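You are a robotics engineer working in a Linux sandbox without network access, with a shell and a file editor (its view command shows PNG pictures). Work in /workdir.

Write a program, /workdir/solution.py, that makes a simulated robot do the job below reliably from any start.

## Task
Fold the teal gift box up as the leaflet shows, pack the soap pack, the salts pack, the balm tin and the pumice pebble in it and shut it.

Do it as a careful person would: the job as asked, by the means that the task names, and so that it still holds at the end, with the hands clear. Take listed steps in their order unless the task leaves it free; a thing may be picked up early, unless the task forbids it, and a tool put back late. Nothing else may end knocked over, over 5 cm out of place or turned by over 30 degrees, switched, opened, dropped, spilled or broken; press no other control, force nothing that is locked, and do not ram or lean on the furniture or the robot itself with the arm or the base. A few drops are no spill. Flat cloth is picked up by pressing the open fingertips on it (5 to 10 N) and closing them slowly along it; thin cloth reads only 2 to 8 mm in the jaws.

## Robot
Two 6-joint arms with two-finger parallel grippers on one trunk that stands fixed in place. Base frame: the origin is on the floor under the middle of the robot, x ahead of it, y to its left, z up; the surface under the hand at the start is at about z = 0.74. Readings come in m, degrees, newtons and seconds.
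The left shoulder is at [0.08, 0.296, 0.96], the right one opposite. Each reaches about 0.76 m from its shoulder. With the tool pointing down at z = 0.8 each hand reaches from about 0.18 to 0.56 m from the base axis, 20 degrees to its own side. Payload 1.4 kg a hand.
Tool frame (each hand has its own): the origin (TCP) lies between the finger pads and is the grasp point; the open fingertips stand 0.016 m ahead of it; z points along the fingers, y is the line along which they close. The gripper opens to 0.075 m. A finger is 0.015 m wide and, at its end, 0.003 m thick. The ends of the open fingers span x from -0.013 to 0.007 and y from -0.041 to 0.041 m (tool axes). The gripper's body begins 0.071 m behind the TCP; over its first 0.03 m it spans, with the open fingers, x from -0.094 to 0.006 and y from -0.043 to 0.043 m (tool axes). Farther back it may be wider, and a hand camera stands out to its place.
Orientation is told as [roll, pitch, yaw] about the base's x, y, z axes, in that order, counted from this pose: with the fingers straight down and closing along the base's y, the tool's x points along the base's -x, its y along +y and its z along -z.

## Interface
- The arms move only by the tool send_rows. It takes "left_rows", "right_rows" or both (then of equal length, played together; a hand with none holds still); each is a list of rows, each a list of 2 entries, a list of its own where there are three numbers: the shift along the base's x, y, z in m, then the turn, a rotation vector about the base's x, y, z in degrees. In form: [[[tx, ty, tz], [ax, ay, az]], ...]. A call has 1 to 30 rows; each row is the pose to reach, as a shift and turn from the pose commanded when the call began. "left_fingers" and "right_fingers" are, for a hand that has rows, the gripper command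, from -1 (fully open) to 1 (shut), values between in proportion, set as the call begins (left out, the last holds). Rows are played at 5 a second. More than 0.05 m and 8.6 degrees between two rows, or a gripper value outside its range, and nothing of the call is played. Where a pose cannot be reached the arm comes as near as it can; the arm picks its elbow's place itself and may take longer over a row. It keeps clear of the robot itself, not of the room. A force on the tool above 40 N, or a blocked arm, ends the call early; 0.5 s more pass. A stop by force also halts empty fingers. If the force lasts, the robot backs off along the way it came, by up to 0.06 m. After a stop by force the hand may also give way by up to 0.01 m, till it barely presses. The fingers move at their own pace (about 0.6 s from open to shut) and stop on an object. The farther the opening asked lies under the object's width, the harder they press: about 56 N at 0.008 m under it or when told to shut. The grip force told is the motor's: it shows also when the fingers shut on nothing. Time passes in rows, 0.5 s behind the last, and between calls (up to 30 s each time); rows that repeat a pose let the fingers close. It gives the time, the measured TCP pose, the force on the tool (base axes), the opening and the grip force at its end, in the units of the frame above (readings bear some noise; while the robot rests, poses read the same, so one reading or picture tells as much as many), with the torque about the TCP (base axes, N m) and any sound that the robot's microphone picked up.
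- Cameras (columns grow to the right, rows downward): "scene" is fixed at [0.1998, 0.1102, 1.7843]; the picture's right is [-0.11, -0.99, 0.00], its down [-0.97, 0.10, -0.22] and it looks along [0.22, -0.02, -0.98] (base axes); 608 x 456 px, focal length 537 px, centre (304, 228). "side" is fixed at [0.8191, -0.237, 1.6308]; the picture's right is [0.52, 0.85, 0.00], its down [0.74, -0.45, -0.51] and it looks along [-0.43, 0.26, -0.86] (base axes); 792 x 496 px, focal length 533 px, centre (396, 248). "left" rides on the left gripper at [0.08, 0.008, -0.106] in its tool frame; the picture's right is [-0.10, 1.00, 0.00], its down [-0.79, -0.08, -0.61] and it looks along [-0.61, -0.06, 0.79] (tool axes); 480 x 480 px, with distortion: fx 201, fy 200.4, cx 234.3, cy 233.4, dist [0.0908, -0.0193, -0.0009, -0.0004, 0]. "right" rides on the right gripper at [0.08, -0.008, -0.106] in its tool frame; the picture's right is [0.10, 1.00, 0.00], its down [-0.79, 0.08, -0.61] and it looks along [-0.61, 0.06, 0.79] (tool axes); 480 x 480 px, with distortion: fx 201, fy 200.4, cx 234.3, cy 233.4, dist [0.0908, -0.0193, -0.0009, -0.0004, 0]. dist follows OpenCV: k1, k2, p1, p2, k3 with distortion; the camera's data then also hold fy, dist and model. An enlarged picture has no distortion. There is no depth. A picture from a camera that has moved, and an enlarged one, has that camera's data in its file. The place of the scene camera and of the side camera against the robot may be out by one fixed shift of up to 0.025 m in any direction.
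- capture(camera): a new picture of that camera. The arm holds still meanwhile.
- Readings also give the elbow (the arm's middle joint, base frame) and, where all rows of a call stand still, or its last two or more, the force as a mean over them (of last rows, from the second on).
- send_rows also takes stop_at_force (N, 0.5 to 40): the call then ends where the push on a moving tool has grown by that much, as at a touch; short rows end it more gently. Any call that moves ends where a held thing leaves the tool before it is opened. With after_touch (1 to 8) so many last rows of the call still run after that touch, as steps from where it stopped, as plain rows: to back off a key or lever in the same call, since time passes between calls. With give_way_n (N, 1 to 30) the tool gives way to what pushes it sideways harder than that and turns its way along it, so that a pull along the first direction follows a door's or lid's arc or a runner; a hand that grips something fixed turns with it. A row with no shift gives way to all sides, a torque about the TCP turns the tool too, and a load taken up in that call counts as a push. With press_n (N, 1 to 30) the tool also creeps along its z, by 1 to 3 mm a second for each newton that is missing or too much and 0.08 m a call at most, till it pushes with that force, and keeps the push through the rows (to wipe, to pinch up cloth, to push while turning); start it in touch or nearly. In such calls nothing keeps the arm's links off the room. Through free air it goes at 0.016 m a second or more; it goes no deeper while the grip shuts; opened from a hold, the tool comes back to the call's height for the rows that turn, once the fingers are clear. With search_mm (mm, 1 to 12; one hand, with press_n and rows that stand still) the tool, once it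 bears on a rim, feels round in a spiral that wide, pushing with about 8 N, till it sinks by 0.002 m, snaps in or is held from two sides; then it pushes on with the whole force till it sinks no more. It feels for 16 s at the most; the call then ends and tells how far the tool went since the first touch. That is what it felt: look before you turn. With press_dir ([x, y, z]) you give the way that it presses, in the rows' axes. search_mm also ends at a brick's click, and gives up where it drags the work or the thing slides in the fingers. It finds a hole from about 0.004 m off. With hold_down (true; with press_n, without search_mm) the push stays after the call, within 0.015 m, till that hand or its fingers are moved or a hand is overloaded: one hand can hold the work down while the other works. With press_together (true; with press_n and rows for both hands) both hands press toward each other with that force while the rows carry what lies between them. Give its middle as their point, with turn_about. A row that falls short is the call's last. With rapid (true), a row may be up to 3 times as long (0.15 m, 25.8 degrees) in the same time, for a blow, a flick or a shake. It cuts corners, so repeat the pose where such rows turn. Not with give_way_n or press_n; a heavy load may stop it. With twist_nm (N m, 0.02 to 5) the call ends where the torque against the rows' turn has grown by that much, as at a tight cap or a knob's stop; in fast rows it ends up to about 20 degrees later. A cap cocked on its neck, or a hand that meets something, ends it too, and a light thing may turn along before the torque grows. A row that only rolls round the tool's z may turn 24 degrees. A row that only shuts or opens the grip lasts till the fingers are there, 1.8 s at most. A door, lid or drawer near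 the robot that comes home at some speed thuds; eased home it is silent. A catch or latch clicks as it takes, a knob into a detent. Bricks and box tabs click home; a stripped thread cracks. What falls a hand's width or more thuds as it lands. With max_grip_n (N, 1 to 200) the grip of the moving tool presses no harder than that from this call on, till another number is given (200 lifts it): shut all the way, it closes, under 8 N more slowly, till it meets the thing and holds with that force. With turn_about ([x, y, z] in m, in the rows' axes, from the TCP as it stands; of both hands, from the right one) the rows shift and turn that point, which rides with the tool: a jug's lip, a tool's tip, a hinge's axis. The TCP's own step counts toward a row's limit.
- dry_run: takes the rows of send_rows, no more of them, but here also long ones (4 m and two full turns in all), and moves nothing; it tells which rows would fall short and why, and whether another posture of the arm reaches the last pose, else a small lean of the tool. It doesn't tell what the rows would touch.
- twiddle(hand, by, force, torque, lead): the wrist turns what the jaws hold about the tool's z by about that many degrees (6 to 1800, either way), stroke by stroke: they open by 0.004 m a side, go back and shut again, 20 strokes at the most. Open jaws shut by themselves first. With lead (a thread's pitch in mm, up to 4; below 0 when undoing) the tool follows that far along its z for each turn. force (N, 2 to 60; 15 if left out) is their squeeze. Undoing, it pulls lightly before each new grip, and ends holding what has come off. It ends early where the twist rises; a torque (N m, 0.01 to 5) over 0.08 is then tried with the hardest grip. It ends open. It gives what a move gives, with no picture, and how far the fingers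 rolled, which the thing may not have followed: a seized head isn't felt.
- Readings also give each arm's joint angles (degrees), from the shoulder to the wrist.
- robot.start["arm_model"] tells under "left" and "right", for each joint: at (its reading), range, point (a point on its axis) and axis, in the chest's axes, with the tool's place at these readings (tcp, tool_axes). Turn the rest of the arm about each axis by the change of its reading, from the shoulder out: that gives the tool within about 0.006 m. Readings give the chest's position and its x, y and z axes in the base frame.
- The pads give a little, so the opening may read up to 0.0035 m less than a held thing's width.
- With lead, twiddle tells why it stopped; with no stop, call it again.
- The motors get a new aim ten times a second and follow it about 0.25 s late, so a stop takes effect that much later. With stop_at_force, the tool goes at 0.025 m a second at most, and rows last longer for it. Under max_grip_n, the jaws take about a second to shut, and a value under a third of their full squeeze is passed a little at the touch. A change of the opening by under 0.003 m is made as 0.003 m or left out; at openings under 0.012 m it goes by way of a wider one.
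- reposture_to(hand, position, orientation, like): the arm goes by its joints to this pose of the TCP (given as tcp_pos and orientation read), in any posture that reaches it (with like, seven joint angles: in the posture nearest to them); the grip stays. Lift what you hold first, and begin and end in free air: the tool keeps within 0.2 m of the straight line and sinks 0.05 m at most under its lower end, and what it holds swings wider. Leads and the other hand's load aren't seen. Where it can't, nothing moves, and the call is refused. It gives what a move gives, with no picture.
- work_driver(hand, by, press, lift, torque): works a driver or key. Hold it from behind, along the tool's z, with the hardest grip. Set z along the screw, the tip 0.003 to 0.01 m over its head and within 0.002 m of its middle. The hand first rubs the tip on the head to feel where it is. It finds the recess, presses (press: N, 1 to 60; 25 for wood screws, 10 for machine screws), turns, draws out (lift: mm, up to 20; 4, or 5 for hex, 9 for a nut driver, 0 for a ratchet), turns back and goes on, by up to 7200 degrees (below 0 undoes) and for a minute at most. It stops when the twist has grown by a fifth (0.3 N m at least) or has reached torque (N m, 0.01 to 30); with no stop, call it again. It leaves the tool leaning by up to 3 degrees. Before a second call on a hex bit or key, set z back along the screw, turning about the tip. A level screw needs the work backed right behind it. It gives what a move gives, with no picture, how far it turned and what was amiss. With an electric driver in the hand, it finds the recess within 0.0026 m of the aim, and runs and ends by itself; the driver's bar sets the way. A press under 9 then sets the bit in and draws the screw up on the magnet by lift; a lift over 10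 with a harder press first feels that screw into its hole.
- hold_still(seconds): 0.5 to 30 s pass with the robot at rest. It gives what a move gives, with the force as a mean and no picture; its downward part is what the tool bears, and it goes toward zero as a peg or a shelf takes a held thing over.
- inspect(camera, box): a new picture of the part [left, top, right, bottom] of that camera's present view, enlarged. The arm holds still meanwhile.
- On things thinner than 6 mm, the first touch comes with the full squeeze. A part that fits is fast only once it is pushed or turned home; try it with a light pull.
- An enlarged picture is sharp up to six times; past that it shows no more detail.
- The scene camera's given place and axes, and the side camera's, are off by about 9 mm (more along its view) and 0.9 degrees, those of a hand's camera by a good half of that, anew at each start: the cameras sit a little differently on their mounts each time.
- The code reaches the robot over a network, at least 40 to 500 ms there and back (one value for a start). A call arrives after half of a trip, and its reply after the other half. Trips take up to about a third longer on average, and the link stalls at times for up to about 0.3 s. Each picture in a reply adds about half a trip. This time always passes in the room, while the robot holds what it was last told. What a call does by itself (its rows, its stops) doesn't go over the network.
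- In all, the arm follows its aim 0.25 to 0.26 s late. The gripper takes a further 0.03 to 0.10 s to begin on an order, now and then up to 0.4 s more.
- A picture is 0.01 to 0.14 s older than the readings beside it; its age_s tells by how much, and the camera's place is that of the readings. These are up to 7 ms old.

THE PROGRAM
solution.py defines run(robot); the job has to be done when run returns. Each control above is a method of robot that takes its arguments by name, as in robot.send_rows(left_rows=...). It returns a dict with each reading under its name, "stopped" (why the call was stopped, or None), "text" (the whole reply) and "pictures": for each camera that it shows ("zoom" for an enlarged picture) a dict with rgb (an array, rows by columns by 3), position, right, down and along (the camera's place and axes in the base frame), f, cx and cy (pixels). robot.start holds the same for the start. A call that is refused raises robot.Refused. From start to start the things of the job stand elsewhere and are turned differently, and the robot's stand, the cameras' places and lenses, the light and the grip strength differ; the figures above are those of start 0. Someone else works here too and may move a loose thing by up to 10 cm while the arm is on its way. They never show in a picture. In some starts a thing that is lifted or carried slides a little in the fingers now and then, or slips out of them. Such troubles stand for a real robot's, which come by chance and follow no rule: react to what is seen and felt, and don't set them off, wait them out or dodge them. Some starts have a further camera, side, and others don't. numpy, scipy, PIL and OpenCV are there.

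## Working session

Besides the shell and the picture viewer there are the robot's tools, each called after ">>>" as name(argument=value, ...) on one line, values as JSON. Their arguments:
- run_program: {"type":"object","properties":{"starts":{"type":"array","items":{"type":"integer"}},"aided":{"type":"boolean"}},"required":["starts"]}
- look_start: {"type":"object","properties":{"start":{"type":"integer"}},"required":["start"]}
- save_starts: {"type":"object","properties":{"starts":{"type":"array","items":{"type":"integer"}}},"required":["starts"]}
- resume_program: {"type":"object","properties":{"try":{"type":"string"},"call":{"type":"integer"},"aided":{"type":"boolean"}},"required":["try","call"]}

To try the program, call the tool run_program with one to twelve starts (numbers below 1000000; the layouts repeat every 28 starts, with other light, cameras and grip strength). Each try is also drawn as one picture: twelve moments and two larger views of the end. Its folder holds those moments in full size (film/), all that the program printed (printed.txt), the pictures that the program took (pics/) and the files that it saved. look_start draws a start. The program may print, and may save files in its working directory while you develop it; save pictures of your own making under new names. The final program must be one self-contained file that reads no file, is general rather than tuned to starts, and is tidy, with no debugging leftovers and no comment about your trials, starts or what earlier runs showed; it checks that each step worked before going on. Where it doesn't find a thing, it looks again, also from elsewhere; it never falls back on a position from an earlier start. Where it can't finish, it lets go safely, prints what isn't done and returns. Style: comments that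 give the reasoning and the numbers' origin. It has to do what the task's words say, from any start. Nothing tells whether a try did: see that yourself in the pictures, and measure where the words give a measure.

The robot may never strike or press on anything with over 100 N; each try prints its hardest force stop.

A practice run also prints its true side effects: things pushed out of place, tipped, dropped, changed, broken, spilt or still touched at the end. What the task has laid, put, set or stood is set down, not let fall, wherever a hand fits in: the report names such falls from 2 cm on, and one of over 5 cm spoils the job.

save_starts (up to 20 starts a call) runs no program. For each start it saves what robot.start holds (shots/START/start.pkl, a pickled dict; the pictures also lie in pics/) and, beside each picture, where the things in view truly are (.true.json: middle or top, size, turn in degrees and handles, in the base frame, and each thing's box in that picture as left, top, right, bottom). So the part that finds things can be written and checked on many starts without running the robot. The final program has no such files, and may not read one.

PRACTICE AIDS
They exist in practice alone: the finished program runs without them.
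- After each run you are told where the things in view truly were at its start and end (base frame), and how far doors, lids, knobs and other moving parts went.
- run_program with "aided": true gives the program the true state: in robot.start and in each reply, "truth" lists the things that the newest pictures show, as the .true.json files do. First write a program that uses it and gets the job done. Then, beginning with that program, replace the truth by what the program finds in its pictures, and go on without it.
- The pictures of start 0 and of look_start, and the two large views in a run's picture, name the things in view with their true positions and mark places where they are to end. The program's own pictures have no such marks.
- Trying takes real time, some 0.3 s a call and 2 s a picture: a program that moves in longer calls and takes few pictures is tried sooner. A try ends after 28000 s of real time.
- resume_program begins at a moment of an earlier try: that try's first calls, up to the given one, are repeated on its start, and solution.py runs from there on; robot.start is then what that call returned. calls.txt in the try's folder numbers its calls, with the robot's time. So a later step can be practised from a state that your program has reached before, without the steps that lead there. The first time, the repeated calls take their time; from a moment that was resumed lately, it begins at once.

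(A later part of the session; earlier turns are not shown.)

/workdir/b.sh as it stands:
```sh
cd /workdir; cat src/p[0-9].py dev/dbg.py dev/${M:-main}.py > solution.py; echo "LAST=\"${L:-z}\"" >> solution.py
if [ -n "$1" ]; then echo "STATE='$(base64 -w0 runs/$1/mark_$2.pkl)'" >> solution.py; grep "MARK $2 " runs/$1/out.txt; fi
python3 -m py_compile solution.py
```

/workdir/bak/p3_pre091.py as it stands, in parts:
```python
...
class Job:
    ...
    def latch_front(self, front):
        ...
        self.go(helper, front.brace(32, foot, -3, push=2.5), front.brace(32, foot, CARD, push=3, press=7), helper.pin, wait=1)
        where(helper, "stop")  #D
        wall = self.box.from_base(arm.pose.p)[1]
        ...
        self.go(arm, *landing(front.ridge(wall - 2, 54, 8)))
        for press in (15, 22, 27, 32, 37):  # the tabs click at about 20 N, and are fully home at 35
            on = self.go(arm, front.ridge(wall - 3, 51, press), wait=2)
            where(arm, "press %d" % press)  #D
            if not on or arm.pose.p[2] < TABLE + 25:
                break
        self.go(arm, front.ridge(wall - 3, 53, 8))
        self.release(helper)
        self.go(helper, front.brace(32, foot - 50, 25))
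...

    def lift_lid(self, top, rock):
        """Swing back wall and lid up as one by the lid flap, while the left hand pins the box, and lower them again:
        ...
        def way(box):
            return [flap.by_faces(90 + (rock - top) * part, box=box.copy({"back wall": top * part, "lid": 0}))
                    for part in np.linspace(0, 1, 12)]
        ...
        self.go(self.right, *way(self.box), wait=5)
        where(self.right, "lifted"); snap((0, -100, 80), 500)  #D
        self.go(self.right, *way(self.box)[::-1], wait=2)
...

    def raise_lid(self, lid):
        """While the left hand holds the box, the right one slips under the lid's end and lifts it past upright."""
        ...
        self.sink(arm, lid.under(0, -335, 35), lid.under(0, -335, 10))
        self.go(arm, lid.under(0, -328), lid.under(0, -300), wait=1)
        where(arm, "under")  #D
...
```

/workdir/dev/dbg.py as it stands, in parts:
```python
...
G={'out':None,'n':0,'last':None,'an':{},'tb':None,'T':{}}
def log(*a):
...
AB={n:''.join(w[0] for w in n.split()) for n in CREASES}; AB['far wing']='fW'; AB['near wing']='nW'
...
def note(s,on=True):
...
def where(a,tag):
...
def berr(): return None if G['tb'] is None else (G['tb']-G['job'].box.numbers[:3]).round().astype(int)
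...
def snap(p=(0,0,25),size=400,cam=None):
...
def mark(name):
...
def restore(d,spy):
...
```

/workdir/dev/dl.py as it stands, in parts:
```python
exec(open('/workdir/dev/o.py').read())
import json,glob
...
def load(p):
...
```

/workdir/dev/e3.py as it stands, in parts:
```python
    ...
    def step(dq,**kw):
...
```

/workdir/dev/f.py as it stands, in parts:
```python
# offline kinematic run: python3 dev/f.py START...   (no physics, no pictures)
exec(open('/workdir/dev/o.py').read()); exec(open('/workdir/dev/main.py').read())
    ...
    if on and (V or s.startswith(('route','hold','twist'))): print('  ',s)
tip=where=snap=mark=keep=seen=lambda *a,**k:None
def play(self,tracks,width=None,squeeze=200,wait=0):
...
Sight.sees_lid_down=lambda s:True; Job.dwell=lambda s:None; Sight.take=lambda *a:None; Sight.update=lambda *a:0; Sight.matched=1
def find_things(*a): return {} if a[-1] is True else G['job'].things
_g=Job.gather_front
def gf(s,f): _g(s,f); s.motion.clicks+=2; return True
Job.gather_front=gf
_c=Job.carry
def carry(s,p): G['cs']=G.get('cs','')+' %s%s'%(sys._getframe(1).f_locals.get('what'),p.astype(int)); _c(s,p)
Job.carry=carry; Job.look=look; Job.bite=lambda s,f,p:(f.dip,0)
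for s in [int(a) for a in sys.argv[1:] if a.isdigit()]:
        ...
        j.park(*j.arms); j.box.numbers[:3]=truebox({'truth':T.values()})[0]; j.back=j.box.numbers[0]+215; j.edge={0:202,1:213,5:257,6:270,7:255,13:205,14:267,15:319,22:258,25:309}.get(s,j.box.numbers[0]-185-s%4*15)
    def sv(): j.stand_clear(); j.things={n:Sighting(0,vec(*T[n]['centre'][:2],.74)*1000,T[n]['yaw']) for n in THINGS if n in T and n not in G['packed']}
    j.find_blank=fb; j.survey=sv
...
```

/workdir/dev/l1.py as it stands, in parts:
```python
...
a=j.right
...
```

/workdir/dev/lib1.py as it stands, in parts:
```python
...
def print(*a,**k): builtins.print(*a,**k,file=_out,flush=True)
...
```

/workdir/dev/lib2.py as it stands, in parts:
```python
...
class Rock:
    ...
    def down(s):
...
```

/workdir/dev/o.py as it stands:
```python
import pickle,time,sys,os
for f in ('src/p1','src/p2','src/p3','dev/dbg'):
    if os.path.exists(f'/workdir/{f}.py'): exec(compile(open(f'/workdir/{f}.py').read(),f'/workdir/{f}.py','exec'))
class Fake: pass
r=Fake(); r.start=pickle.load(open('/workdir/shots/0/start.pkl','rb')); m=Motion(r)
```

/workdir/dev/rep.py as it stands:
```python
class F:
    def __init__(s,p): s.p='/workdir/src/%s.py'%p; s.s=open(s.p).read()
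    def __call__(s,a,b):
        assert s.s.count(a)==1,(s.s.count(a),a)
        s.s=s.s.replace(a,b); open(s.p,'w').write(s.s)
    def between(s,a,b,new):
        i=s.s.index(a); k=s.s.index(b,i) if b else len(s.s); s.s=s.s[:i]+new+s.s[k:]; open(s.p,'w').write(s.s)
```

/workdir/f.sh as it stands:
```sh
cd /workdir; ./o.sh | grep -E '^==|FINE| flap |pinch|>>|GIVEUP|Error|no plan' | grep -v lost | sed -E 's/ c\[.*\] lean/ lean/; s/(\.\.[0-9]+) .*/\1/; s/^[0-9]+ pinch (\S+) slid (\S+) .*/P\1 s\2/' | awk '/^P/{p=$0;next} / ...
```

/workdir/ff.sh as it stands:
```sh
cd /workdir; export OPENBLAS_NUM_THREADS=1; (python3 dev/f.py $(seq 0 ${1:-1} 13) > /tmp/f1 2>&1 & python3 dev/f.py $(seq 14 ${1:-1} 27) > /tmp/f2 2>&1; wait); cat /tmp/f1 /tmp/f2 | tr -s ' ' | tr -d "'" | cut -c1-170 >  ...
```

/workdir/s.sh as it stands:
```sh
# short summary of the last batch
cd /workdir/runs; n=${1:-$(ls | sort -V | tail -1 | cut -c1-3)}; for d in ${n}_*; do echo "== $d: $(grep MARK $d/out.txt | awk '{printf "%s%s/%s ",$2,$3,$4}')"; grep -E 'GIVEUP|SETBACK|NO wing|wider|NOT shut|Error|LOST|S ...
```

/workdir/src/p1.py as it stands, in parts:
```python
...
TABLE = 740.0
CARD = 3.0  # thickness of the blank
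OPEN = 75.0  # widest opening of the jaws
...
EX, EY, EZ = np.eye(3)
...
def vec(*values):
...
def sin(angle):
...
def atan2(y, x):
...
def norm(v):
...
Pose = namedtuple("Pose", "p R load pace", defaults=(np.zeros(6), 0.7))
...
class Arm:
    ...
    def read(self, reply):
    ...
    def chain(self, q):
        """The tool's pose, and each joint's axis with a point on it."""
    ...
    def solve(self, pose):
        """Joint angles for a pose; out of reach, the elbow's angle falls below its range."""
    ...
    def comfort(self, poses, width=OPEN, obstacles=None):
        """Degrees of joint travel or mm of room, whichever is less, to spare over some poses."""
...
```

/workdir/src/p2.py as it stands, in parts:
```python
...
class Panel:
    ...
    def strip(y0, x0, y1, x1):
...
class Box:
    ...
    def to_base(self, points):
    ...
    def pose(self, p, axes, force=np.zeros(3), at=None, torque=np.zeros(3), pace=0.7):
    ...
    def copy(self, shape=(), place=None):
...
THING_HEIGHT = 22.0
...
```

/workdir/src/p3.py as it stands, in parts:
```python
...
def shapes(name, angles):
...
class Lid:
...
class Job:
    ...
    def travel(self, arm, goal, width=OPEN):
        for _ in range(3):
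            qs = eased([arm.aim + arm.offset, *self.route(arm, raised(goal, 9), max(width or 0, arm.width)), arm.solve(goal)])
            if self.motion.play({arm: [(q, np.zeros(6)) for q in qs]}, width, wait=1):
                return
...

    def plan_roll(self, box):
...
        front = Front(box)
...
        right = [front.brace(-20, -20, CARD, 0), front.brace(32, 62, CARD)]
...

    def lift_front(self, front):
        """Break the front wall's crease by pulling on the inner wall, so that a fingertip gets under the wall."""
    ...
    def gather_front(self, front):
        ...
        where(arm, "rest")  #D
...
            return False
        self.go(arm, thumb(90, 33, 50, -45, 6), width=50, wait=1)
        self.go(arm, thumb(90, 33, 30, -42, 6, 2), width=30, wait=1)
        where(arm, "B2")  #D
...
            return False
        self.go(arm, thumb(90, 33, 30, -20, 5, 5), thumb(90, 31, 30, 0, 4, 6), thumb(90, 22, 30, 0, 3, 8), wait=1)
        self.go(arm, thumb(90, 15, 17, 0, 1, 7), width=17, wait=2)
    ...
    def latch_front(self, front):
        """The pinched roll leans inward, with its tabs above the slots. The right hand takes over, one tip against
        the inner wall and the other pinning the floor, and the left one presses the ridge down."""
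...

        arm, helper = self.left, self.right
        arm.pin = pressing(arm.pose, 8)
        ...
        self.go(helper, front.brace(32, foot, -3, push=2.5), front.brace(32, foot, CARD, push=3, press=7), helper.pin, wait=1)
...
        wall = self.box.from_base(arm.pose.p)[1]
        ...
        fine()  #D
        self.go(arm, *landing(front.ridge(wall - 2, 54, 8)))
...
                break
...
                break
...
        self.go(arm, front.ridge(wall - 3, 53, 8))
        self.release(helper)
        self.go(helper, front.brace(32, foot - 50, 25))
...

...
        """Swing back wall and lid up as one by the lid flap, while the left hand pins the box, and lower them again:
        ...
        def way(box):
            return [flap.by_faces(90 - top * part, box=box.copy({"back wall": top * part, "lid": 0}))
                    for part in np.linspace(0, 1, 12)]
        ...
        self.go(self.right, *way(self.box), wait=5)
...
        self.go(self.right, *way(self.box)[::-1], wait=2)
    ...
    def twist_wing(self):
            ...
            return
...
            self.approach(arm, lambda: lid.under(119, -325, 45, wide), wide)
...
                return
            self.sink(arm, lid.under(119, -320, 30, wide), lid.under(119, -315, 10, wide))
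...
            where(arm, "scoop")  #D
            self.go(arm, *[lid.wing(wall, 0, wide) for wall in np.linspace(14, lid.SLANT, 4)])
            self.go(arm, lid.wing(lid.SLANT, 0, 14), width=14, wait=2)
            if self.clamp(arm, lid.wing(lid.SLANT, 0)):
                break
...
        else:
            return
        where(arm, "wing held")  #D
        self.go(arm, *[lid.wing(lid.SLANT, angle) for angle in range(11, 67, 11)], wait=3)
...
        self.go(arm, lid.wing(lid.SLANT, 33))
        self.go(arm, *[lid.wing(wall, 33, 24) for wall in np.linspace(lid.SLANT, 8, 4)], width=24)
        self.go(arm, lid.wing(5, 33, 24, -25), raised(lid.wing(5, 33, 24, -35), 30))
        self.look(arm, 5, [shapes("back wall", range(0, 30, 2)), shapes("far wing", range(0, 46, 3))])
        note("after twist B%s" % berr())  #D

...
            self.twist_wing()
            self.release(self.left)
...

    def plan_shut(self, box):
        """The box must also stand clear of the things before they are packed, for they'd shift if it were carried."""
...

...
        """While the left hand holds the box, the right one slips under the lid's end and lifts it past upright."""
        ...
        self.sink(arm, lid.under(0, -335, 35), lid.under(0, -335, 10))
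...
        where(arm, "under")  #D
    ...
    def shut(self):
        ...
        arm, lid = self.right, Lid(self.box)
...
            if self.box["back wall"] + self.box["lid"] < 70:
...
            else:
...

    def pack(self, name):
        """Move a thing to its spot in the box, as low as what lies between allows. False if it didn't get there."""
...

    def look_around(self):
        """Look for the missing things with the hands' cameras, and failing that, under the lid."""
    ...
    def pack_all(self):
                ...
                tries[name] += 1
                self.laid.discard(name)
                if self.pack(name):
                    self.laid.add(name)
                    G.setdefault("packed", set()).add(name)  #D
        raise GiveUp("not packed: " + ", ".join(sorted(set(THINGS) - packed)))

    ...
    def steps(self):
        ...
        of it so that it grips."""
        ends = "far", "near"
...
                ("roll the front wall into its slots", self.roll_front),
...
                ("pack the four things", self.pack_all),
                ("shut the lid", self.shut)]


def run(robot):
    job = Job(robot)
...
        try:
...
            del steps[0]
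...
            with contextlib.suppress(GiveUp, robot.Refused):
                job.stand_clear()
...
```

```bash
cd /workdir && cp bak/p3_pre091.py src/p3.py && python3 - <<'EOF'
exec(open('/workdir/dev/rep.py').read()); rep=F('p3')
# ---- roll
rep.between('    def plan_roll(self, box):','    def lift_front(','''    def plan_roll(self, box):
        """Under load the left hand drifts towards the crossbar, and the brace only holds true with the box square."""
        front = Front(box)
        pinch = front.thumb(86, 13, 10, 0, 3, 8)
        left = [front.thumb(175, 60, OPEN, -45), pinch._replace(p=pinch.p - 4 * EX), front.ridge(84, 50, 30)]
        if box["front wall"] < 20:
            left += front.lifted(0), front.lifted(60, 3)
        right = [front.brace(-20, -20, CARD, 0), front.brace(32, 62, CARD)]
        return min(self.left.comfort(left, 30), self.right.comfort(right), 16 - abs(box.numbers[2])), front

''')
rep('''        self.go(arm, *[thumb(y, z, OPEN, -45, push)
                       for y, z, push in ((175, 10, 0), (135, 10, 0), (118, 24, 3), (107, 31, 5), (90, 33, 6))], wait=1)
''','''        low = np.clip(25 * sin(self.box["front wall"]), 10, 16)  # halfway between the table and the wall's end
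        self.sink(arm, thumb(175, 35, OPEN, -45), thumb(175, low + 6, OPEN, -45))
        sweep = (165, low, 0), (135, low, 0), (118, 24, 3), (107, 31, 5), (90, 33, 6)
        if not self.go(arm, *[thumb(y, z, OPEN, -45, push) for y, z, push in sweep], wait=1):
            self.go(arm, thumb(175, 35, OPEN, -45))
            return False
''')
rep('''        where(arm, "B2")  #D
''','''        where(arm, "B2")  #D
        if arm.width > 40:  # the jaws span the wall itself
            return False
''')
rep('''        for press in (15, 22, 27, 32, 37):  # the tabs click at about 20 N, and are fully home at 35
            on = self.go(arm, front.ridge(wall - 3, 51, press), wait=2)
            where(arm, "press %d" % press)  #D
            if not on or arm.pose.p[2] < TABLE + 25:
                break
        self.go(arm, front.ridge(wall - 3, 53, 8))
''','''        clicks = self.motion.clicks
        for wider in (3, 6, 9, 0):  # the tabs click at about 20 N, and are fully home at 35
            if not all(map(press, (15, 22, 27))):
                break
            if self.motion.clicks > clicks:
                all(map(press, (32, 37)))
                break
            if wider:  # they stand on the floor short of the slots, so the brace opens and pushes them on
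                self.go(arm, front.ridge(wall - 3, 53, 7))
                helper.pin = front.brace(32, foot, CARD, front.BRACE + wider, push=3, press=16)
                self.go(helper, helper.pin, width=front.BRACE + wider, wait=2)
                where(helper, "wider"); fine()  #D
        self.go(arm, front.ridge(wall - 3, 53, 8))
''')
rep('''        the inner wall and the other pinning the floor, and the left one presses the ridge down."""
''','''        the inner wall and the other pinning the floor, and the left one presses the ridge down."""
        def press(newtons):
            """False if the fingertips slip off."""
            on = self.go(arm, front.ridge(wall - 3, 51, newtons), wait=2)
            where(arm, "press %d" % newtons); fine()  #D
            return on and arm.pose.p[2] > TABLE + 25

''')
rep('''        where(helper, "stop")  #D''','''        where(helper, "stop"); fine()  #D''')
rep('''        self.go(arm, *landing(front.ridge(wall - 2, 54, 8)))
''','''        fine()  #D
        self.go(arm, *landing(front.ridge(wall - 2, 54, 8)))
''')
# ---- twist
rep.between('''        self.approach(arm, lambda: lid.under(119, -325, 45, wide), wide)''','''    def plan_shut(''','''        for lower in (0, 4, 7):  # the lower finger may have passed over the wing
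            self.approach(arm, lambda: lid.under(119, -325, 45, wide), wide)
            if not self.left.pin:
                return
            self.sink(arm, lid.under(119, -320, 30, wide), lid.under(119, -315, 10, wide))
            self.go(arm, lid.under(119, -315, -lower, wide), lid.under(119, -310, -lower, wide), wait=1)
            self.go(arm, lid.under(119, -283, -lower / 2, wide))
            where(arm, "scoop")  #D
            self.go(arm, *[lid.wing(wall, 0, wide) for wall in np.linspace(14, lid.SLANT, 4)])
            self.go(arm, lid.wing(lid.SLANT, 0, 14), width=14, wait=2)
            if self.clamp(arm, lid.wing(lid.SLANT, 0)):
                break
            where(arm, "NO wing")  #D
            self.go(arm, lid.wing(lid.SLANT, 0, wide, -35), width=wide)
        else:
            return
        where(arm, "wing held")  #D
        self.go(arm, *[lid.wing(lid.SLANT, angle) for angle in range(11, 67, 11)], wait=3)
        where(arm, "twisted")  #D
        self.go(arm, lid.wing(lid.SLANT, 33))
        self.go(arm, *[lid.wing(wall, 33, 24) for wall in np.linspace(lid.SLANT, 8, 4)], width=24)
        self.go(arm, lid.wing(5, 33, 24, -25), raised(lid.wing(5, 33, 24, -35), 30))
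        self.look(arm, 5, [shapes("back wall", range(0, 30, 2)), shapes("far wing", range(0, 46, 3))])
        note("after twist B%s" % berr())  #D

    def fold_wing(self, name):
        if name == "far wing":
            self.twist_wing()
            self.release(self.left)
        self.flatten(name, 87)

''')
rep('''    def raise_lid(self, lid):''','''    def raise_lid(self, lid, lower):''')
rep('''        self.go(arm, lid.under(0, -328), lid.under(0, -300), wait=1)''','''        self.go(arm, lid.under(0, -335, -lower), lid.under(0, -328, -lower), wait=1)
        self.go(arm, lid.under(0, -300, -lower / 2), wait=1)''')
rep('''        for _ in range(3):
            if self.box["back wall"] + self.box["lid"] < 70:
                self.raise_lid(lid)''','''        for lower in (0, 4, 7):  # the fingers may have passed over the lid's end
            if self.box["back wall"] + self.box["lid"] < 70:
                self.raise_lid(lid, lower)''')
# ---- steps, run
rep.between('''        ends = "far", "near"
        return [("find the blank''',None,'''        ends = "far", "near"
        return [("find the blank", self.find_blank),
                ("find the things", self.survey),
                # The wrist swings low over the far side as it folds the near one.
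                *[(f"fold the {end} side up", self.fold_flap, end + " side", 148, 80) for end in ends[::-1]],
                *[(f"turn the {end} front ear in", self.turn_ear, end + " front ear", 146) for end in ends],
                *[(f"turn the {end} back ear in", self.turn_ear, end + " back ear", 157) for end in ends],
                ("crease the inner wall", self.fold_flap, "inner wall", 150, 72),
                ("roll the front wall into its slots", self.roll_front),
                ("fold the back wall up", self.lift_lid, 88),
                *[(f"fold the lid's {end} wing", self.fold_wing, end + " wing") for end in ends],
                ("fold the lid flap", self.fold_flap, "lid flap", 120, 54),
                ("pack the four things", self.pack_all),
                ("shut the lid", self.shut)]


def run(robot):
    job = Job(robot)
    steps, setbacks = job.steps(), 0
    while steps and setbacks < 4:
        words, step, *details = steps[0]
        try:
            step(*details)
            del steps[0]
        except Exception as trouble:  # whatever it is, the hands let go and stand clear before the step is begun anew
            print(f"Could not {words}: {trouble}.")
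            setbacks += 1
            with contextlib.suppress(GiveUp, robot.Refused):
                job.stand_clear()
    print(f"Not done: {'; '.join(step[0] for step in steps)}." if steps else "The box is folded, packed and shut.")
''')
rep('def lift_lid(self, top, rock):','def lift_lid(self, top):')
rep('flap.by_faces(90 + (rock - top) * part,','flap.by_faces(90 - top * part,')
rep('''        where(self.right, "lifted"); snap((0, -100, 80), 500)  #D''','''        where(self.right, "lifted")  #D''')
EOF
cat > dev/main.py <<'EOF'
MARKS='0 a b c cz d dz e f g h i j k l m'.split()
def main(j):
    fails=0
    for k,(w,f,*a) in zip(MARKS,j.steps()):
        while getattr(j,'done','')<k<=LAST:
            try:
                f(*a); j.done=k
                if k not in('0','cz','dz'): mark(k)
            except Exception as e:
                fails+=1
                if fails>3 or OFFLINE: raise
                log('SETBACK',G['n'],w,e if isinstance(e,GiveUp) else traceback.format_exc()[-400:])
                with contextlib.suppress(GiveUp): j.stand_clear()
LAST='z'; OFFLINE=False
EOF
cat >> dev/dbg.py <<'EOF'
def fine(): log('    fine',*('%s%.1f'%(AB[n],G['an'].get(n,-1)) for n in('front wall','wall top','inner wall','far side','near side','far front ear','near front ear')))
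EOF
sed -i 's/GIVEUP|Error/GIVEUP|SETBACK|NO wing|wider|NOT shut|Error/' s.sh
grep -n "def find_blank" -A22 src/p3.py | head -5; grep -n "class Sight" -A400 src/p2.py | grep -n "def " ; grep -n "Sighting" src/p2.py | head
```

```text
335:    def find_blank(self):
336-        self.stand_clear()
337-        for yaw in (0, 180, 0, 180):  # its silhouette is much the same either way round, but its edges are not
338-            scene = self.sight.take("scene")
339-            self.box.numbers[:3] = 450, 80 * cos(yaw), yaw
12:253-    def __init__(self, robot, arms):
29:270-    def take(self, camera, around=None):
45:286-    def place(self, view):
58:299-    def find_mount(self, view):
79:320-        def miss(eye):
89:330-    def loosen(self, shift, creases=(), by=0.0):
97:338-    def fix(self, creases):
104:345-    def slopes(self, view, points, owner, pixels, across):
108:349-        def slope(axis, point):
121:362-    def measure(self, view, reach, names):
134:375-    def fit(self, views, prior, reaches, names=PANELS):
151:392-    def agreement(self, view, box, names):
162:403-    def update(self, views, slid=0.3, moved=()):
184:425-            def score(shape):
198:439-    def search(self, view, yaws):
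214:455-    def sees_lid_down(self):
227:468-    def table_edge(self, view):
244:485-def rim(name, yaw):
263:504-    def __init__(self, view, middle, reach):
273:514-    def edges(self, image, faint):
280:521-    def outlines(self, name):
297:538-    def sightings(self):
316:557-def likeliest(sightings, expected):
318:559-    def merit(item):
482:Sighting = namedtuple("Sighting", "score place yaw")
554:                    yield name, Sighting(score, vec(*self.corner + pixel * self.STEP, level), yaw)
```

```bash
cd /workdir && python3 - <<'EOF'
exec(open('/workdir/dev/rep.py').read()); rep=F('p3')
rep.between('''    def pack(self, name):''','''    def look_around(self):''','''    def holds_thing(self, arm):
        return arm.width > THING_HEIGHT - 6 and arm.squeeze > GENTLE / 3

    def bring(self, name, arm, lean, yaw):
        """Carry a thing to its spot, as low as what lies between allows. True if it is felt to reach the floor."""
        def spot(aside=0.0):
            return self.grip(self.box.to_base(vec(*SPOTS[name], CARD) * vec(1 + aside, 1, 1)), yaw, lean)

        obstacles, start, poses = self.obstacles(self.box, [name]), arm.goal, []
        for part in np.linspace(0, 1, 16):  # the wrist turns the way round that its joints can go
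            axes = arm.chain(arm.solve(start) * (1 - part) + arm.solve(spot()) * part)[0].R
            place = start.p + (spot().p - start.p) * part
            near = obstacles[norm(obstacles[:, :2] - place[:2]) < 85]
            top = max((near[:, 2] + near[:, 3]).max(initial=0), TABLE)
            poses.append(Pose(vec(*place[:2], top + 18), self.grip(place, atan2(axes[1, 0], axes[0, 0]), lean).R))
        if not (self.go(arm, *poses, wait=1) and self.holds_thing(arm) and self.look(None, 2)):
            return False
        where(arm, "brought")  #D
        for aside in (0, 0.2, 0.4):  # a thing that has slid in the jaws may come down on its neighbour
            self.sink(arm, raised(spot(aside), 52, 0.3), raised(spot(aside), 30))
            self.go(arm, raised(spot(aside), 24, 0.1), raised(spot(aside), -2, 0.12), wait=1)
            where(arm, "put")  #D
            if not self.holds_thing(arm):
                break
            if arm.pose.p[2] < spot().p[2] + 14:
                self.expected[name] = spot().p
                return True
        return False

    def pack(self, name):
        """Move a thing into the box. If it doesn't get there and is still held, it goes back to where it lay."""
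        plan = self.pick(name, self.things[name])
        if plan is None:
            return
        arm, start = plan[0], plan[0].goal
        self.laid.discard(name)
        try:
            if self.holds_thing(arm) and self.bring(name, *plan):
                self.laid.add(name)
        finally:
            if self.holds_thing(arm) and name not in self.laid:
                self.travel(arm, raised(start, 40), None)
                self.go(arm, raised(start, -2, 0.15), wait=1)
            self.go(arm, raised(arm.pose, 0), width=min(max(arm.width, THINGS[name][1]) + 10, OPEN), wait=2)
            self.go(arm, raised(arm.goal, 30, 0.3), raised(arm.goal, 60))

''')
rep('''                self.laid.discard(name)
                if self.pack(name):
                    self.laid.add(name)
                    G.setdefault("packed", set()).add(name)  #D
''','''                self.pack(name)
''')
s=open('dev/f.py').read()
s=s.replace('''def find_things(*a): return {} if a[-1] is True else G['job'].things''','''Job.sightings=lambda s,*a: list(s.things.items())''')
s=s.replace('''for n in THINGS if n in T and n not in G['packed']}''','''if n not in j.laid else Sighting(1,j.box.to_base(vec(*SPOTS[n],CARD)),j.box.numbers[2]) for n in THINGS if n in T}''').replace("Sighting(0,vec","Sighting(1,vec")
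s=s.replace("tip=where=","OFFLINE=True; fine=tip=where=")
s=s.replace("Job.gather_front=gf","Job.gather_front=gf\n_l=Job.latch_front\ndef lf(s,f): _l(s,f); G['cs']+=' R%s'%s.box.numbers[:3].astype(int)\nJob.latch_front=lf")
open('dev/f.py','w').write(s)
EOF
time ./ff.sh
```

```text
0 ok 202 [406. 85. -6.] T695 inner wall[406 85 -6] R[406 85 -6]
1 ok 213 [406. 120. -6.] T717 front wall[420 85 -6] R[420 85 -6] lid[406 120 -6]
2 ok 165.0 [406. 50. -6.] T714 front wall[406 50 -6] R[406 50 -6]
3 ok 220.0 [406. 50. -6.] T739 far side[406 50 0] front wall[406 50 -6] R[406 50 -6]
4 ok 256.0 [406. 50. -6.] T745 near side[392 50 -13] far side[406 50 0] front wall[406 50 -6] R[406 50 -6]
5 ok 257 [406. 50. -6.] T747 near side[392 50 -13] far side[406 50 0] front wall[406 50 -6] R[406 50 -6]
6 ok 270 [420. 85. -6.] T728 far side[406 85 0] front wall[420 85 -6] R[420 85 -6]
7 ok 255 [406. 50. -6.] T721 front wall[406 50 -6] R[406 50 -6]
8 ok 285.0 [448. 50. 0.] T773 near side[406 50 -6] far side[406 50 0] front wall[406 50 -6] R[406 50 -6] near wing[448 50 0]
9 ok 294.0 [434. 50. -6.] T780 near side[406 50 -13] far side[406 50 0] front wall[406 50 -6] R[406 50 -6] near wing[434 50 -6]
10 ok 264.0 [406. 50. -6.] T748 far side[406 50 0] inner wall[406 15 -6] front wall[406 50 -6] R[406 50 -6]
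11 ok 254.0 [406. 50. -6.] T744 near side[392 50 -13] far side[406 50 0] front wall[406 50 -6] R[406 50 -6]
12 ok 305.0 [420. 50. 0.] T766 near side[420 15 -13] far side[392 50 -6] front wall[406 50 -6] R[406 50 -6] near wing[420 50 0]
13 ok 205 [406. 120. -6.] T735 inner wall[406 85 0] front wall[420 85 -6] R[420 85 -6] lid[406 120 -6]
14 ok 267 [406. 50. -6.] T753 near side[406 -20 -6] far side[392 -20 0] front wall[406 50 -6] R[406 50 -6]
15 ok 319 [406. 50. 7.] T764 near side[434 85 -6] far side[406 50 0] front wall[406 50 -6] R[406 50 -6] near wing[406 50 7]
16 ok 242.0 [406. 120. -6.] T757 far side[406 85 -6] R[406 85 -6] near wing[406 50 0] lid[406 85 -13] lid[406 120 -6]
17 ok 270.0 [406. 85. -6.] T705 far side[406 85 -6] R[406 85 -6]
18 ok 267.0 [406. 50. -6.] T745 near side[406 50 -6] far side[406 50 0] front wall[406 50 -6] R[406 50 -6]
19 ok 240.0 [406. 50. 0.] T773 near side[406 50 -13] far side[406 50 0] front wall[406 50 -6] R[406 50 -6] near wing[406 50 0]
20 ok 299.0 [462. 50. -13.] T748 far side[406 50 0] front wall[406 50 -6] R[406 50 -6] near wing[462 50 -13]
21 ok 287.0 [406. 50. -6.] T802 near side[406 50 -6] far side[406 50 0] front wall[406 50 -6] R[406 50 -6] near wing[392 -20 14] lid[406 50 -6]
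22 ok 258 [406. 50. -6.] T720 front wall[406 50 -6] R[406 50 -6]
23 ok 255.0 [406. 50. -6.] T761 near side[406 50 -13] far side[406 50 0] front wall[406 50 -6] R[406 50 -6]
24 ok 309.0 [392. 50. 7.] T769 near side[420 85 -6] far side[406 50 0] front wall[406 50 -6] R[406 50 -6] near wing[392 50 7]
25 ok 309 [392. 50. 7.] T741 far side[392 15 0] front wall[406 50 -6] R[406 50 -6] near wing[392 50 7]
26 ok 266.0 [406. 50. -6.] T744 near side[406 50 -6] far side[406 50 0] front wall[406 50 -6] R[406 50 -6]
27 ok 151.0 [406. 50. -6.] T711 front wall[406 50 -6] R[406 50 -6]
     12  !! [fold_wing:919, flatten:633] 
     10  twist [18, 25, 25, 25]
      6  !! [fold_flap:605, seize:575, pry:546, hover:537, approach:312, travel:248] 
      5  !! [fold_wing:919, flatten:637] 
      5  !! [fold_wing:919, flatten:636] 
      4  !! [pack_all:1169, pack:1125, bring:1103] 
      2  twist [18, 8, 25, 25]
      1  twist [25, 5, 25, 26]
      1  twist [25, 18, 25, 26]
      1  twist [25, 0, 25, 26]
      1  twist [24, 5, 25, 26]
      1  twist [24, 24, 25, 26]
      1  twist [24, 14, 25, 26]
      1  twist [18, 9, 25, 25]
      1  twist [18, 6, 25, 25]
      1  twist [18, 4, 25, 25]
      1  twist [18, 22, 25, 25]
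      1  twist [18, 2, 25, 25]
      1  twist [18, 18, 25, 25]
      1  twist [18, 14, 25, 25]
real	4m14.486s
user	7m28.522s
sys	0m0.301s
```

```bash
cd /workdir && cat > dev/w3.py <<'EOF'
exec(open('/workdir/dev/o.py').read())
import glob
for d in sorted(glob.glob('runs/09[0]_*/mark_g.pkl'))+['runs/090_start34/mark_f.pkl','runs/090_start39/mark_f.pkl']:
    j=restore(pickle.load(open(d,'rb')),Fake()); pl=j.box.numbers[:3].copy()
    j=restore(pickle.load(open(d.replace('k_g','k_f'),'rb')),Fake()); j.box.numbers[:3]=pl
    f=Front(j.box); pinch=f.thumb(86,13,10,0,3,8)
    print(d[9:17],pl.round(),[round(j.left.comfort([p],30)) for p in (f.thumb(175,60,OPEN,-45),pinch._replace(p=pinch.p-4*EX),f.thumb(93,15,10),f.ridge(84,50,30),f.lifted(0),f.lifted(60,3))],[round(j.right.comfort([p])) for p in (f.brace(-20,-20,CARD,0),f.brace(32,62,CARD))], os.popen("sed -n '/MARK f/,/MARK g/p' %s | grep -c 'out of reach'"%d.replace(d[-10:],'out.txt')).read().strip())
EOF
python3 dev/w3.py; grep '!!' /tmp/f | awk '{print $(NF-4),$(NF-2),$NF}' | sort | tr '\n' ';' | cut -c1-900
```

```text
start29/ [405.  94. -11.] [28, 24, 33, 26, 48, 25] [64, 33] 0
start31/ [407.  56.  -5.] [31, 11, 33, 13, 43, 7] [55, 43] 0
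start33/ [404.  53.  -5.] [30, 9, 30, 11, 49, 12] [53, 41] 0
start34/ [378. 159. -19.] [29, -3, 27, 47, 44, 41] [34, 34] 15
start43/ [402.  52.  -4.] [30, 2, 22, 12, 44, 7] [55, 46] 0
start45/ [391. 114.  -4.] [24, -7, 16, 21, 51, 23] [60, 29] 0
start46/ [406.  62.  -5.] [33, 12, 34, 11, 47, 12] [57, 43] 0
start47/ [410.  24.  -5.] [28, 15, 35, 7, 48, 7] [51, 43] 0
start49/ [403.  57.  -4.] [31, 16, 37, 15, 47, 10] [54, 44] 0
start51/ [403.  56.  -5.] [30, 7, 29, 9, 50, 14] [58, 42] 0
start34/ [391. 104.  -7.] [29, -8, 16, 23, 46, 20] [62, 36] 15
start39/ [389.  50.  -1.] [16, -3, 15, 7, 48, 7] [54, 46] 0
bring:1103] -2 140;bring:1103] -2 149;bring:1103] -2 209;bring:1103] -2 98;flatten:633] -1 199;flatten:633] -1 202;flatten:633] -1 204;flatten:633] -1 227;flatten:633] -2 186;flatten:633] -2 192;flatten:633] -2 211;flatten:633] -2 229;flatten:633] -2 233;flatten:633] -3 225;flatten:633] -3 232;flatten:633] -3 236;flatten:636] -3 166;flatten:636] -3 189;flatten:636] -4 146;flatten:636] -4 192;flatten:636] -4 194;flatten:637] -3 166;flatten:637] -3 189;flatten:637] -4 146;flatten:637] -4 192;flatten:637] -4 194;sink:193] -2 208;travel:248] -2 128;travel:248] -3 154;travel:248] -3 181;travel:248] -4 171;travel:248] -4 182;travel:248] -4 81;
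```

```bash
cd /workdir && cat > dev/m8.py <<'EOF'
def main(j):
    j.carry(vec(384,155,-20)); mark('f2')
    j.suit=lambda plan,g,w: plan(j.box)[1]
    j.roll_front(); mark('g')
EOF
M=m8 ./b.sh 090_start34 f
```

```text
MARK f 262 T596 [391. 104.  -7.]
```

>>> resume_program(try="090_start34", call=262, aided=true)

```text
start 34: the program ran to its end; ended at 717 s after 72 calls; force stops 1, the hardest at 52 N; side effects: none; picture: runs/094_start34/film.png
truly, at the start (base frame, m): teal gift box middle [0.439, 0.111, 0.741], turned 172.0 degrees; soap pack middle [0.394, 0.403, 0.751], turned 167.0 degrees; teal gift box inside top [0.438, 0.11, 0.743], turned 172.0 degrees; salts pack middle [0.576, -0.344, 0.751], turned 74.0 degrees; balm tin middle [0.412, -0.306, 0.75], turned 6.0 degrees; pumice pebble middle [0.517, 0.365, 0.751], turned -162.0 degrees; teal gift box right lid wing middle [0.291, -0.099, 0.741], turned to 0.0 degrees (shut 90.0, open 0.0); teal gift box right back ear middle [0.298, 0.015, 0.741], turned to 0.0 degrees (shut 90.0, open 0.0); teal gift box right side middle [0.314, 0.129, 0.741], turned to 0.0 degrees (shut 90.0, open 0.0); teal gift box right front ear middle [0.331, 0.246, 0.741], turned to -0.0 degrees (shut 90.0, open 0.0); teal gift box lid middle [0.406, -0.113, 0.741], turned to 0.0 degrees (shut 90.0, open 0.0); teal gift box back wall middle [0.422, -0.003, 0.741], turned to -0.0 degrees (shut 90.0, open 0.0); teal gift box lid flap middle [0.391, -0.218, 0.741], turned to 0.0 degrees (shut 90.0, open 0.0); teal gift box front wall middle [0.455, 0.226, 0.741], turned to -0.0 degrees (shut 90.0, open 0.0); teal gift box wall top middle [0.459, 0.253, 0.741], turned to -0.0 degrees (shut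 90.0, open 0.0); teal gift box inner wall middle [0.463, 0.28, 0.741], turned to 0.0 degrees (shut 90.0, open 0.0)
truly, at the end (base frame, m): teal gift box middle [0.373, 0.166, 0.742], turned 161.0 degrees; soap pack middle [0.394, 0.403, 0.751], turned 167.0 degrees; teal gift box inside top [0.373, 0.164, 0.743], turned 161.0 degrees; salts pack middle [0.576, -0.344, 0.751], turned 74.0 degrees; balm tin middle [0.412, -0.306, 0.75], turned 6.0 degrees; pumice pebble middle [0.517, 0.365, 0.751], turned -162.0 degrees; teal gift box right front ear middle [0.334, 0.273, 0.766], turned to 89.6 degrees (shut 90.0, open 0.0); teal gift box wall top middle [0.402, 0.25, 0.79], turned to 88.2 degrees (shut 90.0, open 0.0); teal gift box front wall middle [0.403, 0.253, 0.766], turned to 89.4 degrees (shut 90.0, open 0.0); teal gift box inner wall middle [0.401, 0.246, 0.766], turned to 91.0 degrees (shut 90.0, open 0.0); teal gift box right side middle [0.277, 0.199, 0.766], turned to 89.2 degrees (shut 90.0, open 0.0); teal gift box left front ear middle [0.471, 0.226, 0.766], turned to 89.6 degrees (shut 90.0, open 0.0); teal gift box lid flap middle [0.266, -0.142, 0.756], turned to 48.8 degrees (shut 90.0, open 0.0); teal gift box right back ear middle [0.274, 0.107, 0.766], turned to 89.9 degrees (shut 90.0, open 0.0)
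truly, parts that move: teal gift box right lid wing turns from 90 (shut) to 0 (open) degrees: 0 at the start, 0 to 0.3 on the way, 0.3 at the end; teal gift box right back ear turns from 90 (shut) to 0 (open) degrees: 0 at the start, -19.7 to 151.5 on the way, 89.9 at the end; teal gift box right side turns from 90 (shut) to 0 (open) degrees: 0 at the start, 0 to 144.5 on the way, 89.2 at the end; teal gift box right front ear turns from 90 (shut) to 0 (open) degrees: -0 at the start, -19.3 to 141.6 on the way, 89.6 at the end; teal gift box lid turns from 90 (shut) to 0 (open) degrees: 0 at the start, -0.9 to 3.3 on the way, 0.1 at the end; teal gift box back wall turns from 90 (shut) to 0 (open) degrees: -0 at the start, -1.9 to 1.6 on the way, 0 at the end; teal gift box lid flap turns from 90 (shut) to 0 (open) degrees: 0 at the start, 0 to 88.3 on the way, 48.8 at the end; teal gift box front wall turns from 90 (shut) to 0 (open) degrees: -0 at the start, -1.5 to 90.6 on the way, 89.4 at the end
```

```bash
cd /workdir; ls runs | tail -5; cat > r.sh <<'EOF'
# r.sh rundir from-regex to-regex : log part with true crease angles only
sed -n "/${2:-.}/,/${3:-ZZZZ}/p" /workdir/runs/$1/out.txt | sed -E "s, [a-zA-Z]+\?/[-0-9]+,,g; s/ F\[[^]]*\]//; s/\[ +/[/g" | tr -s ' ' | cut -c1-${W:-120}
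EOF
chmod +x r.sh; ./r.sh 094_start34 'MARK f2'
```

```text
090_start47
090_start49
090_start51
090_start53
094_start34
MARK f2 278 T618 [386. 159. -20.]
282 flap inner wall left c[-30. 146.5] f[-1. -0.] lean 0 0..40 fs88/88 ffe86/91 ns85/86
288 up w14 g0 t-0 I(-2 2) 
289 grasp w2 g60 t-1 I(-2 15) fw13/0 wt10/0 iw66/87
290 front up l p[-36 110 56] e[-6 -1 -8] w2.0 g60 B[-10 1 0] fw69/0 wt8/0 iw46/87 nfe86/84
298 rest l p[-56 154 84] e[-1 4 -2] w74.8 g0 B[-10 2 0] fw34/36 iw63/70 ns84/84 nfe83/84
302 B2 l p[-57 74 47] e[-2 -4 4] w30.4 g1 B[-12 -2 1] fw91/36 wt12/0 iw88/70 ffe92/91 nfe91/84
305 D l p[-53 83 21] e[2 0 6] w8.4 g46 B[-12 -2 1] wt57/0 iw122/70 ffe90/91 ns88/84
310 stop r p[30 69 12] e[3 -3 0] w26.6 g0 B[-13 5 1] wt58/0 iw121/70
 fine fw90.6 wt58.2 iw121.1 fs87.9 ns87.9 ffe90.0 nfe90.0
 fine fw90.2 wt54.3 iw118.6 fs87.9 ns87.8 ffe89.7 nfe89.7
316 press 15 l p[-54 87 54] e[1 3 3] w0.0 g44 B[-13 5 1] wt59/0 iw115/70
 fine fw90.0 wt58.8 iw114.8 fs87.9 ns87.9 ffe89.6 nfe89.6
317 press 22 l p[-57 85 52] e[-2 1 1] w0.0 g44 B[-13 5 1] wt69/0 iw105/70
 fine fw90.0 wt69.4 iw105.4 fs88.3 ns88.3 ffe89.6 nfe89.6
318 press 27 l p[-59 85 49] e[-4 1 -2] w0.0 g43 B[-13 5 1] 
 fine fw90.0 wt69.4 iw105.4 fs88.3 ns88.3 ffe89.6 nfe89.6
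320 wider r p[29 70 11] e[3 -4 -1] w29.6 g0 B[-13 5 1] wt68/0 iw111/70
 fine fw90.0 wt67.7 iw111.1 fs88.3 ns88.3 ffe89.6 nfe89.6
321 press 15 l p[-54 86 53] e[1 2 2] w0.0 g44 B[-13 5 1] wt70/0 iw110/70
 fine fw90.0 wt69.6 iw109.5 fs88.3 ns88.3 ffe89.6 nfe89.6
 >> 322 heard: click, click
322 press 22 l p[-56 85 51] e[-1 1 0] w0.0 g43 B[-13 5 1] wt81/0 iw100/70 fs89/88 ns89/84
 fine fw90.3 wt80.8 iw99.7 fs88.9 ns88.9 ffe90.0 nfe90.0
323 press 27 l p[-59 84 48] e[-4 0 -3] w0.0 g44 B[-13 5 1] 
 fine fw90.4 wt80.9 iw99.6 fs88.9 ns88.9 ffe90.0 nfe90.0
324 press 32 l p[-59 84 47] e[-4 0 -4] w0.0 g43 B[-13 5 1] wt87/0 iw93/70
 fine fw90.4 wt87.1 iw93.4 fs89.1 ns89.1 ffe89.9 nfe89.9
325 press 37 l p[-60 84 46] e[-5 0 -5] w0.0 g43 B[-13 5 1] wt90/0 iw91/70
 fine fw90.5 wt89.6 iw91.0 fs89.2 ns89.2 ffe89.9 nfe89.9
334 rolled B[-11 2 0] fw89/88 wt88/90 iw91/91 lf49/50 ns89/89
Traceback (most recent call last):
 File "solution.py", line 2151, in run
 try: main(j)
 ~~~~^^^
 File "solution.py", line 2157, in main
 j.roll_front(); mark('g')
 ~~~~^^^^^
 File "solution.py", line 2139, in mark
 pickle.dump(d,open(f'mark_{name}.pkl','wb')); log('MARK',name,G['n'],'T%.0f'%G['last']['clock'],j.box.numbers[:3].round
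 ~~~~~~~~~~~^^^^^^^^^^^^^^^^^^^^^^^^^^^^^^^^^
AttributeError: Can't get local object 'main.<locals>.<lambda>'
```

```bash
cd /workdir && sed -i 's/; fine()  #D/  #D/; /^        fine()  #D/d' src/p3.py && ./b.sh && cp src/p2.py bak/p2_095.py && cp src/p3.py bak/p3_095.py
```

```text
(no output)
```

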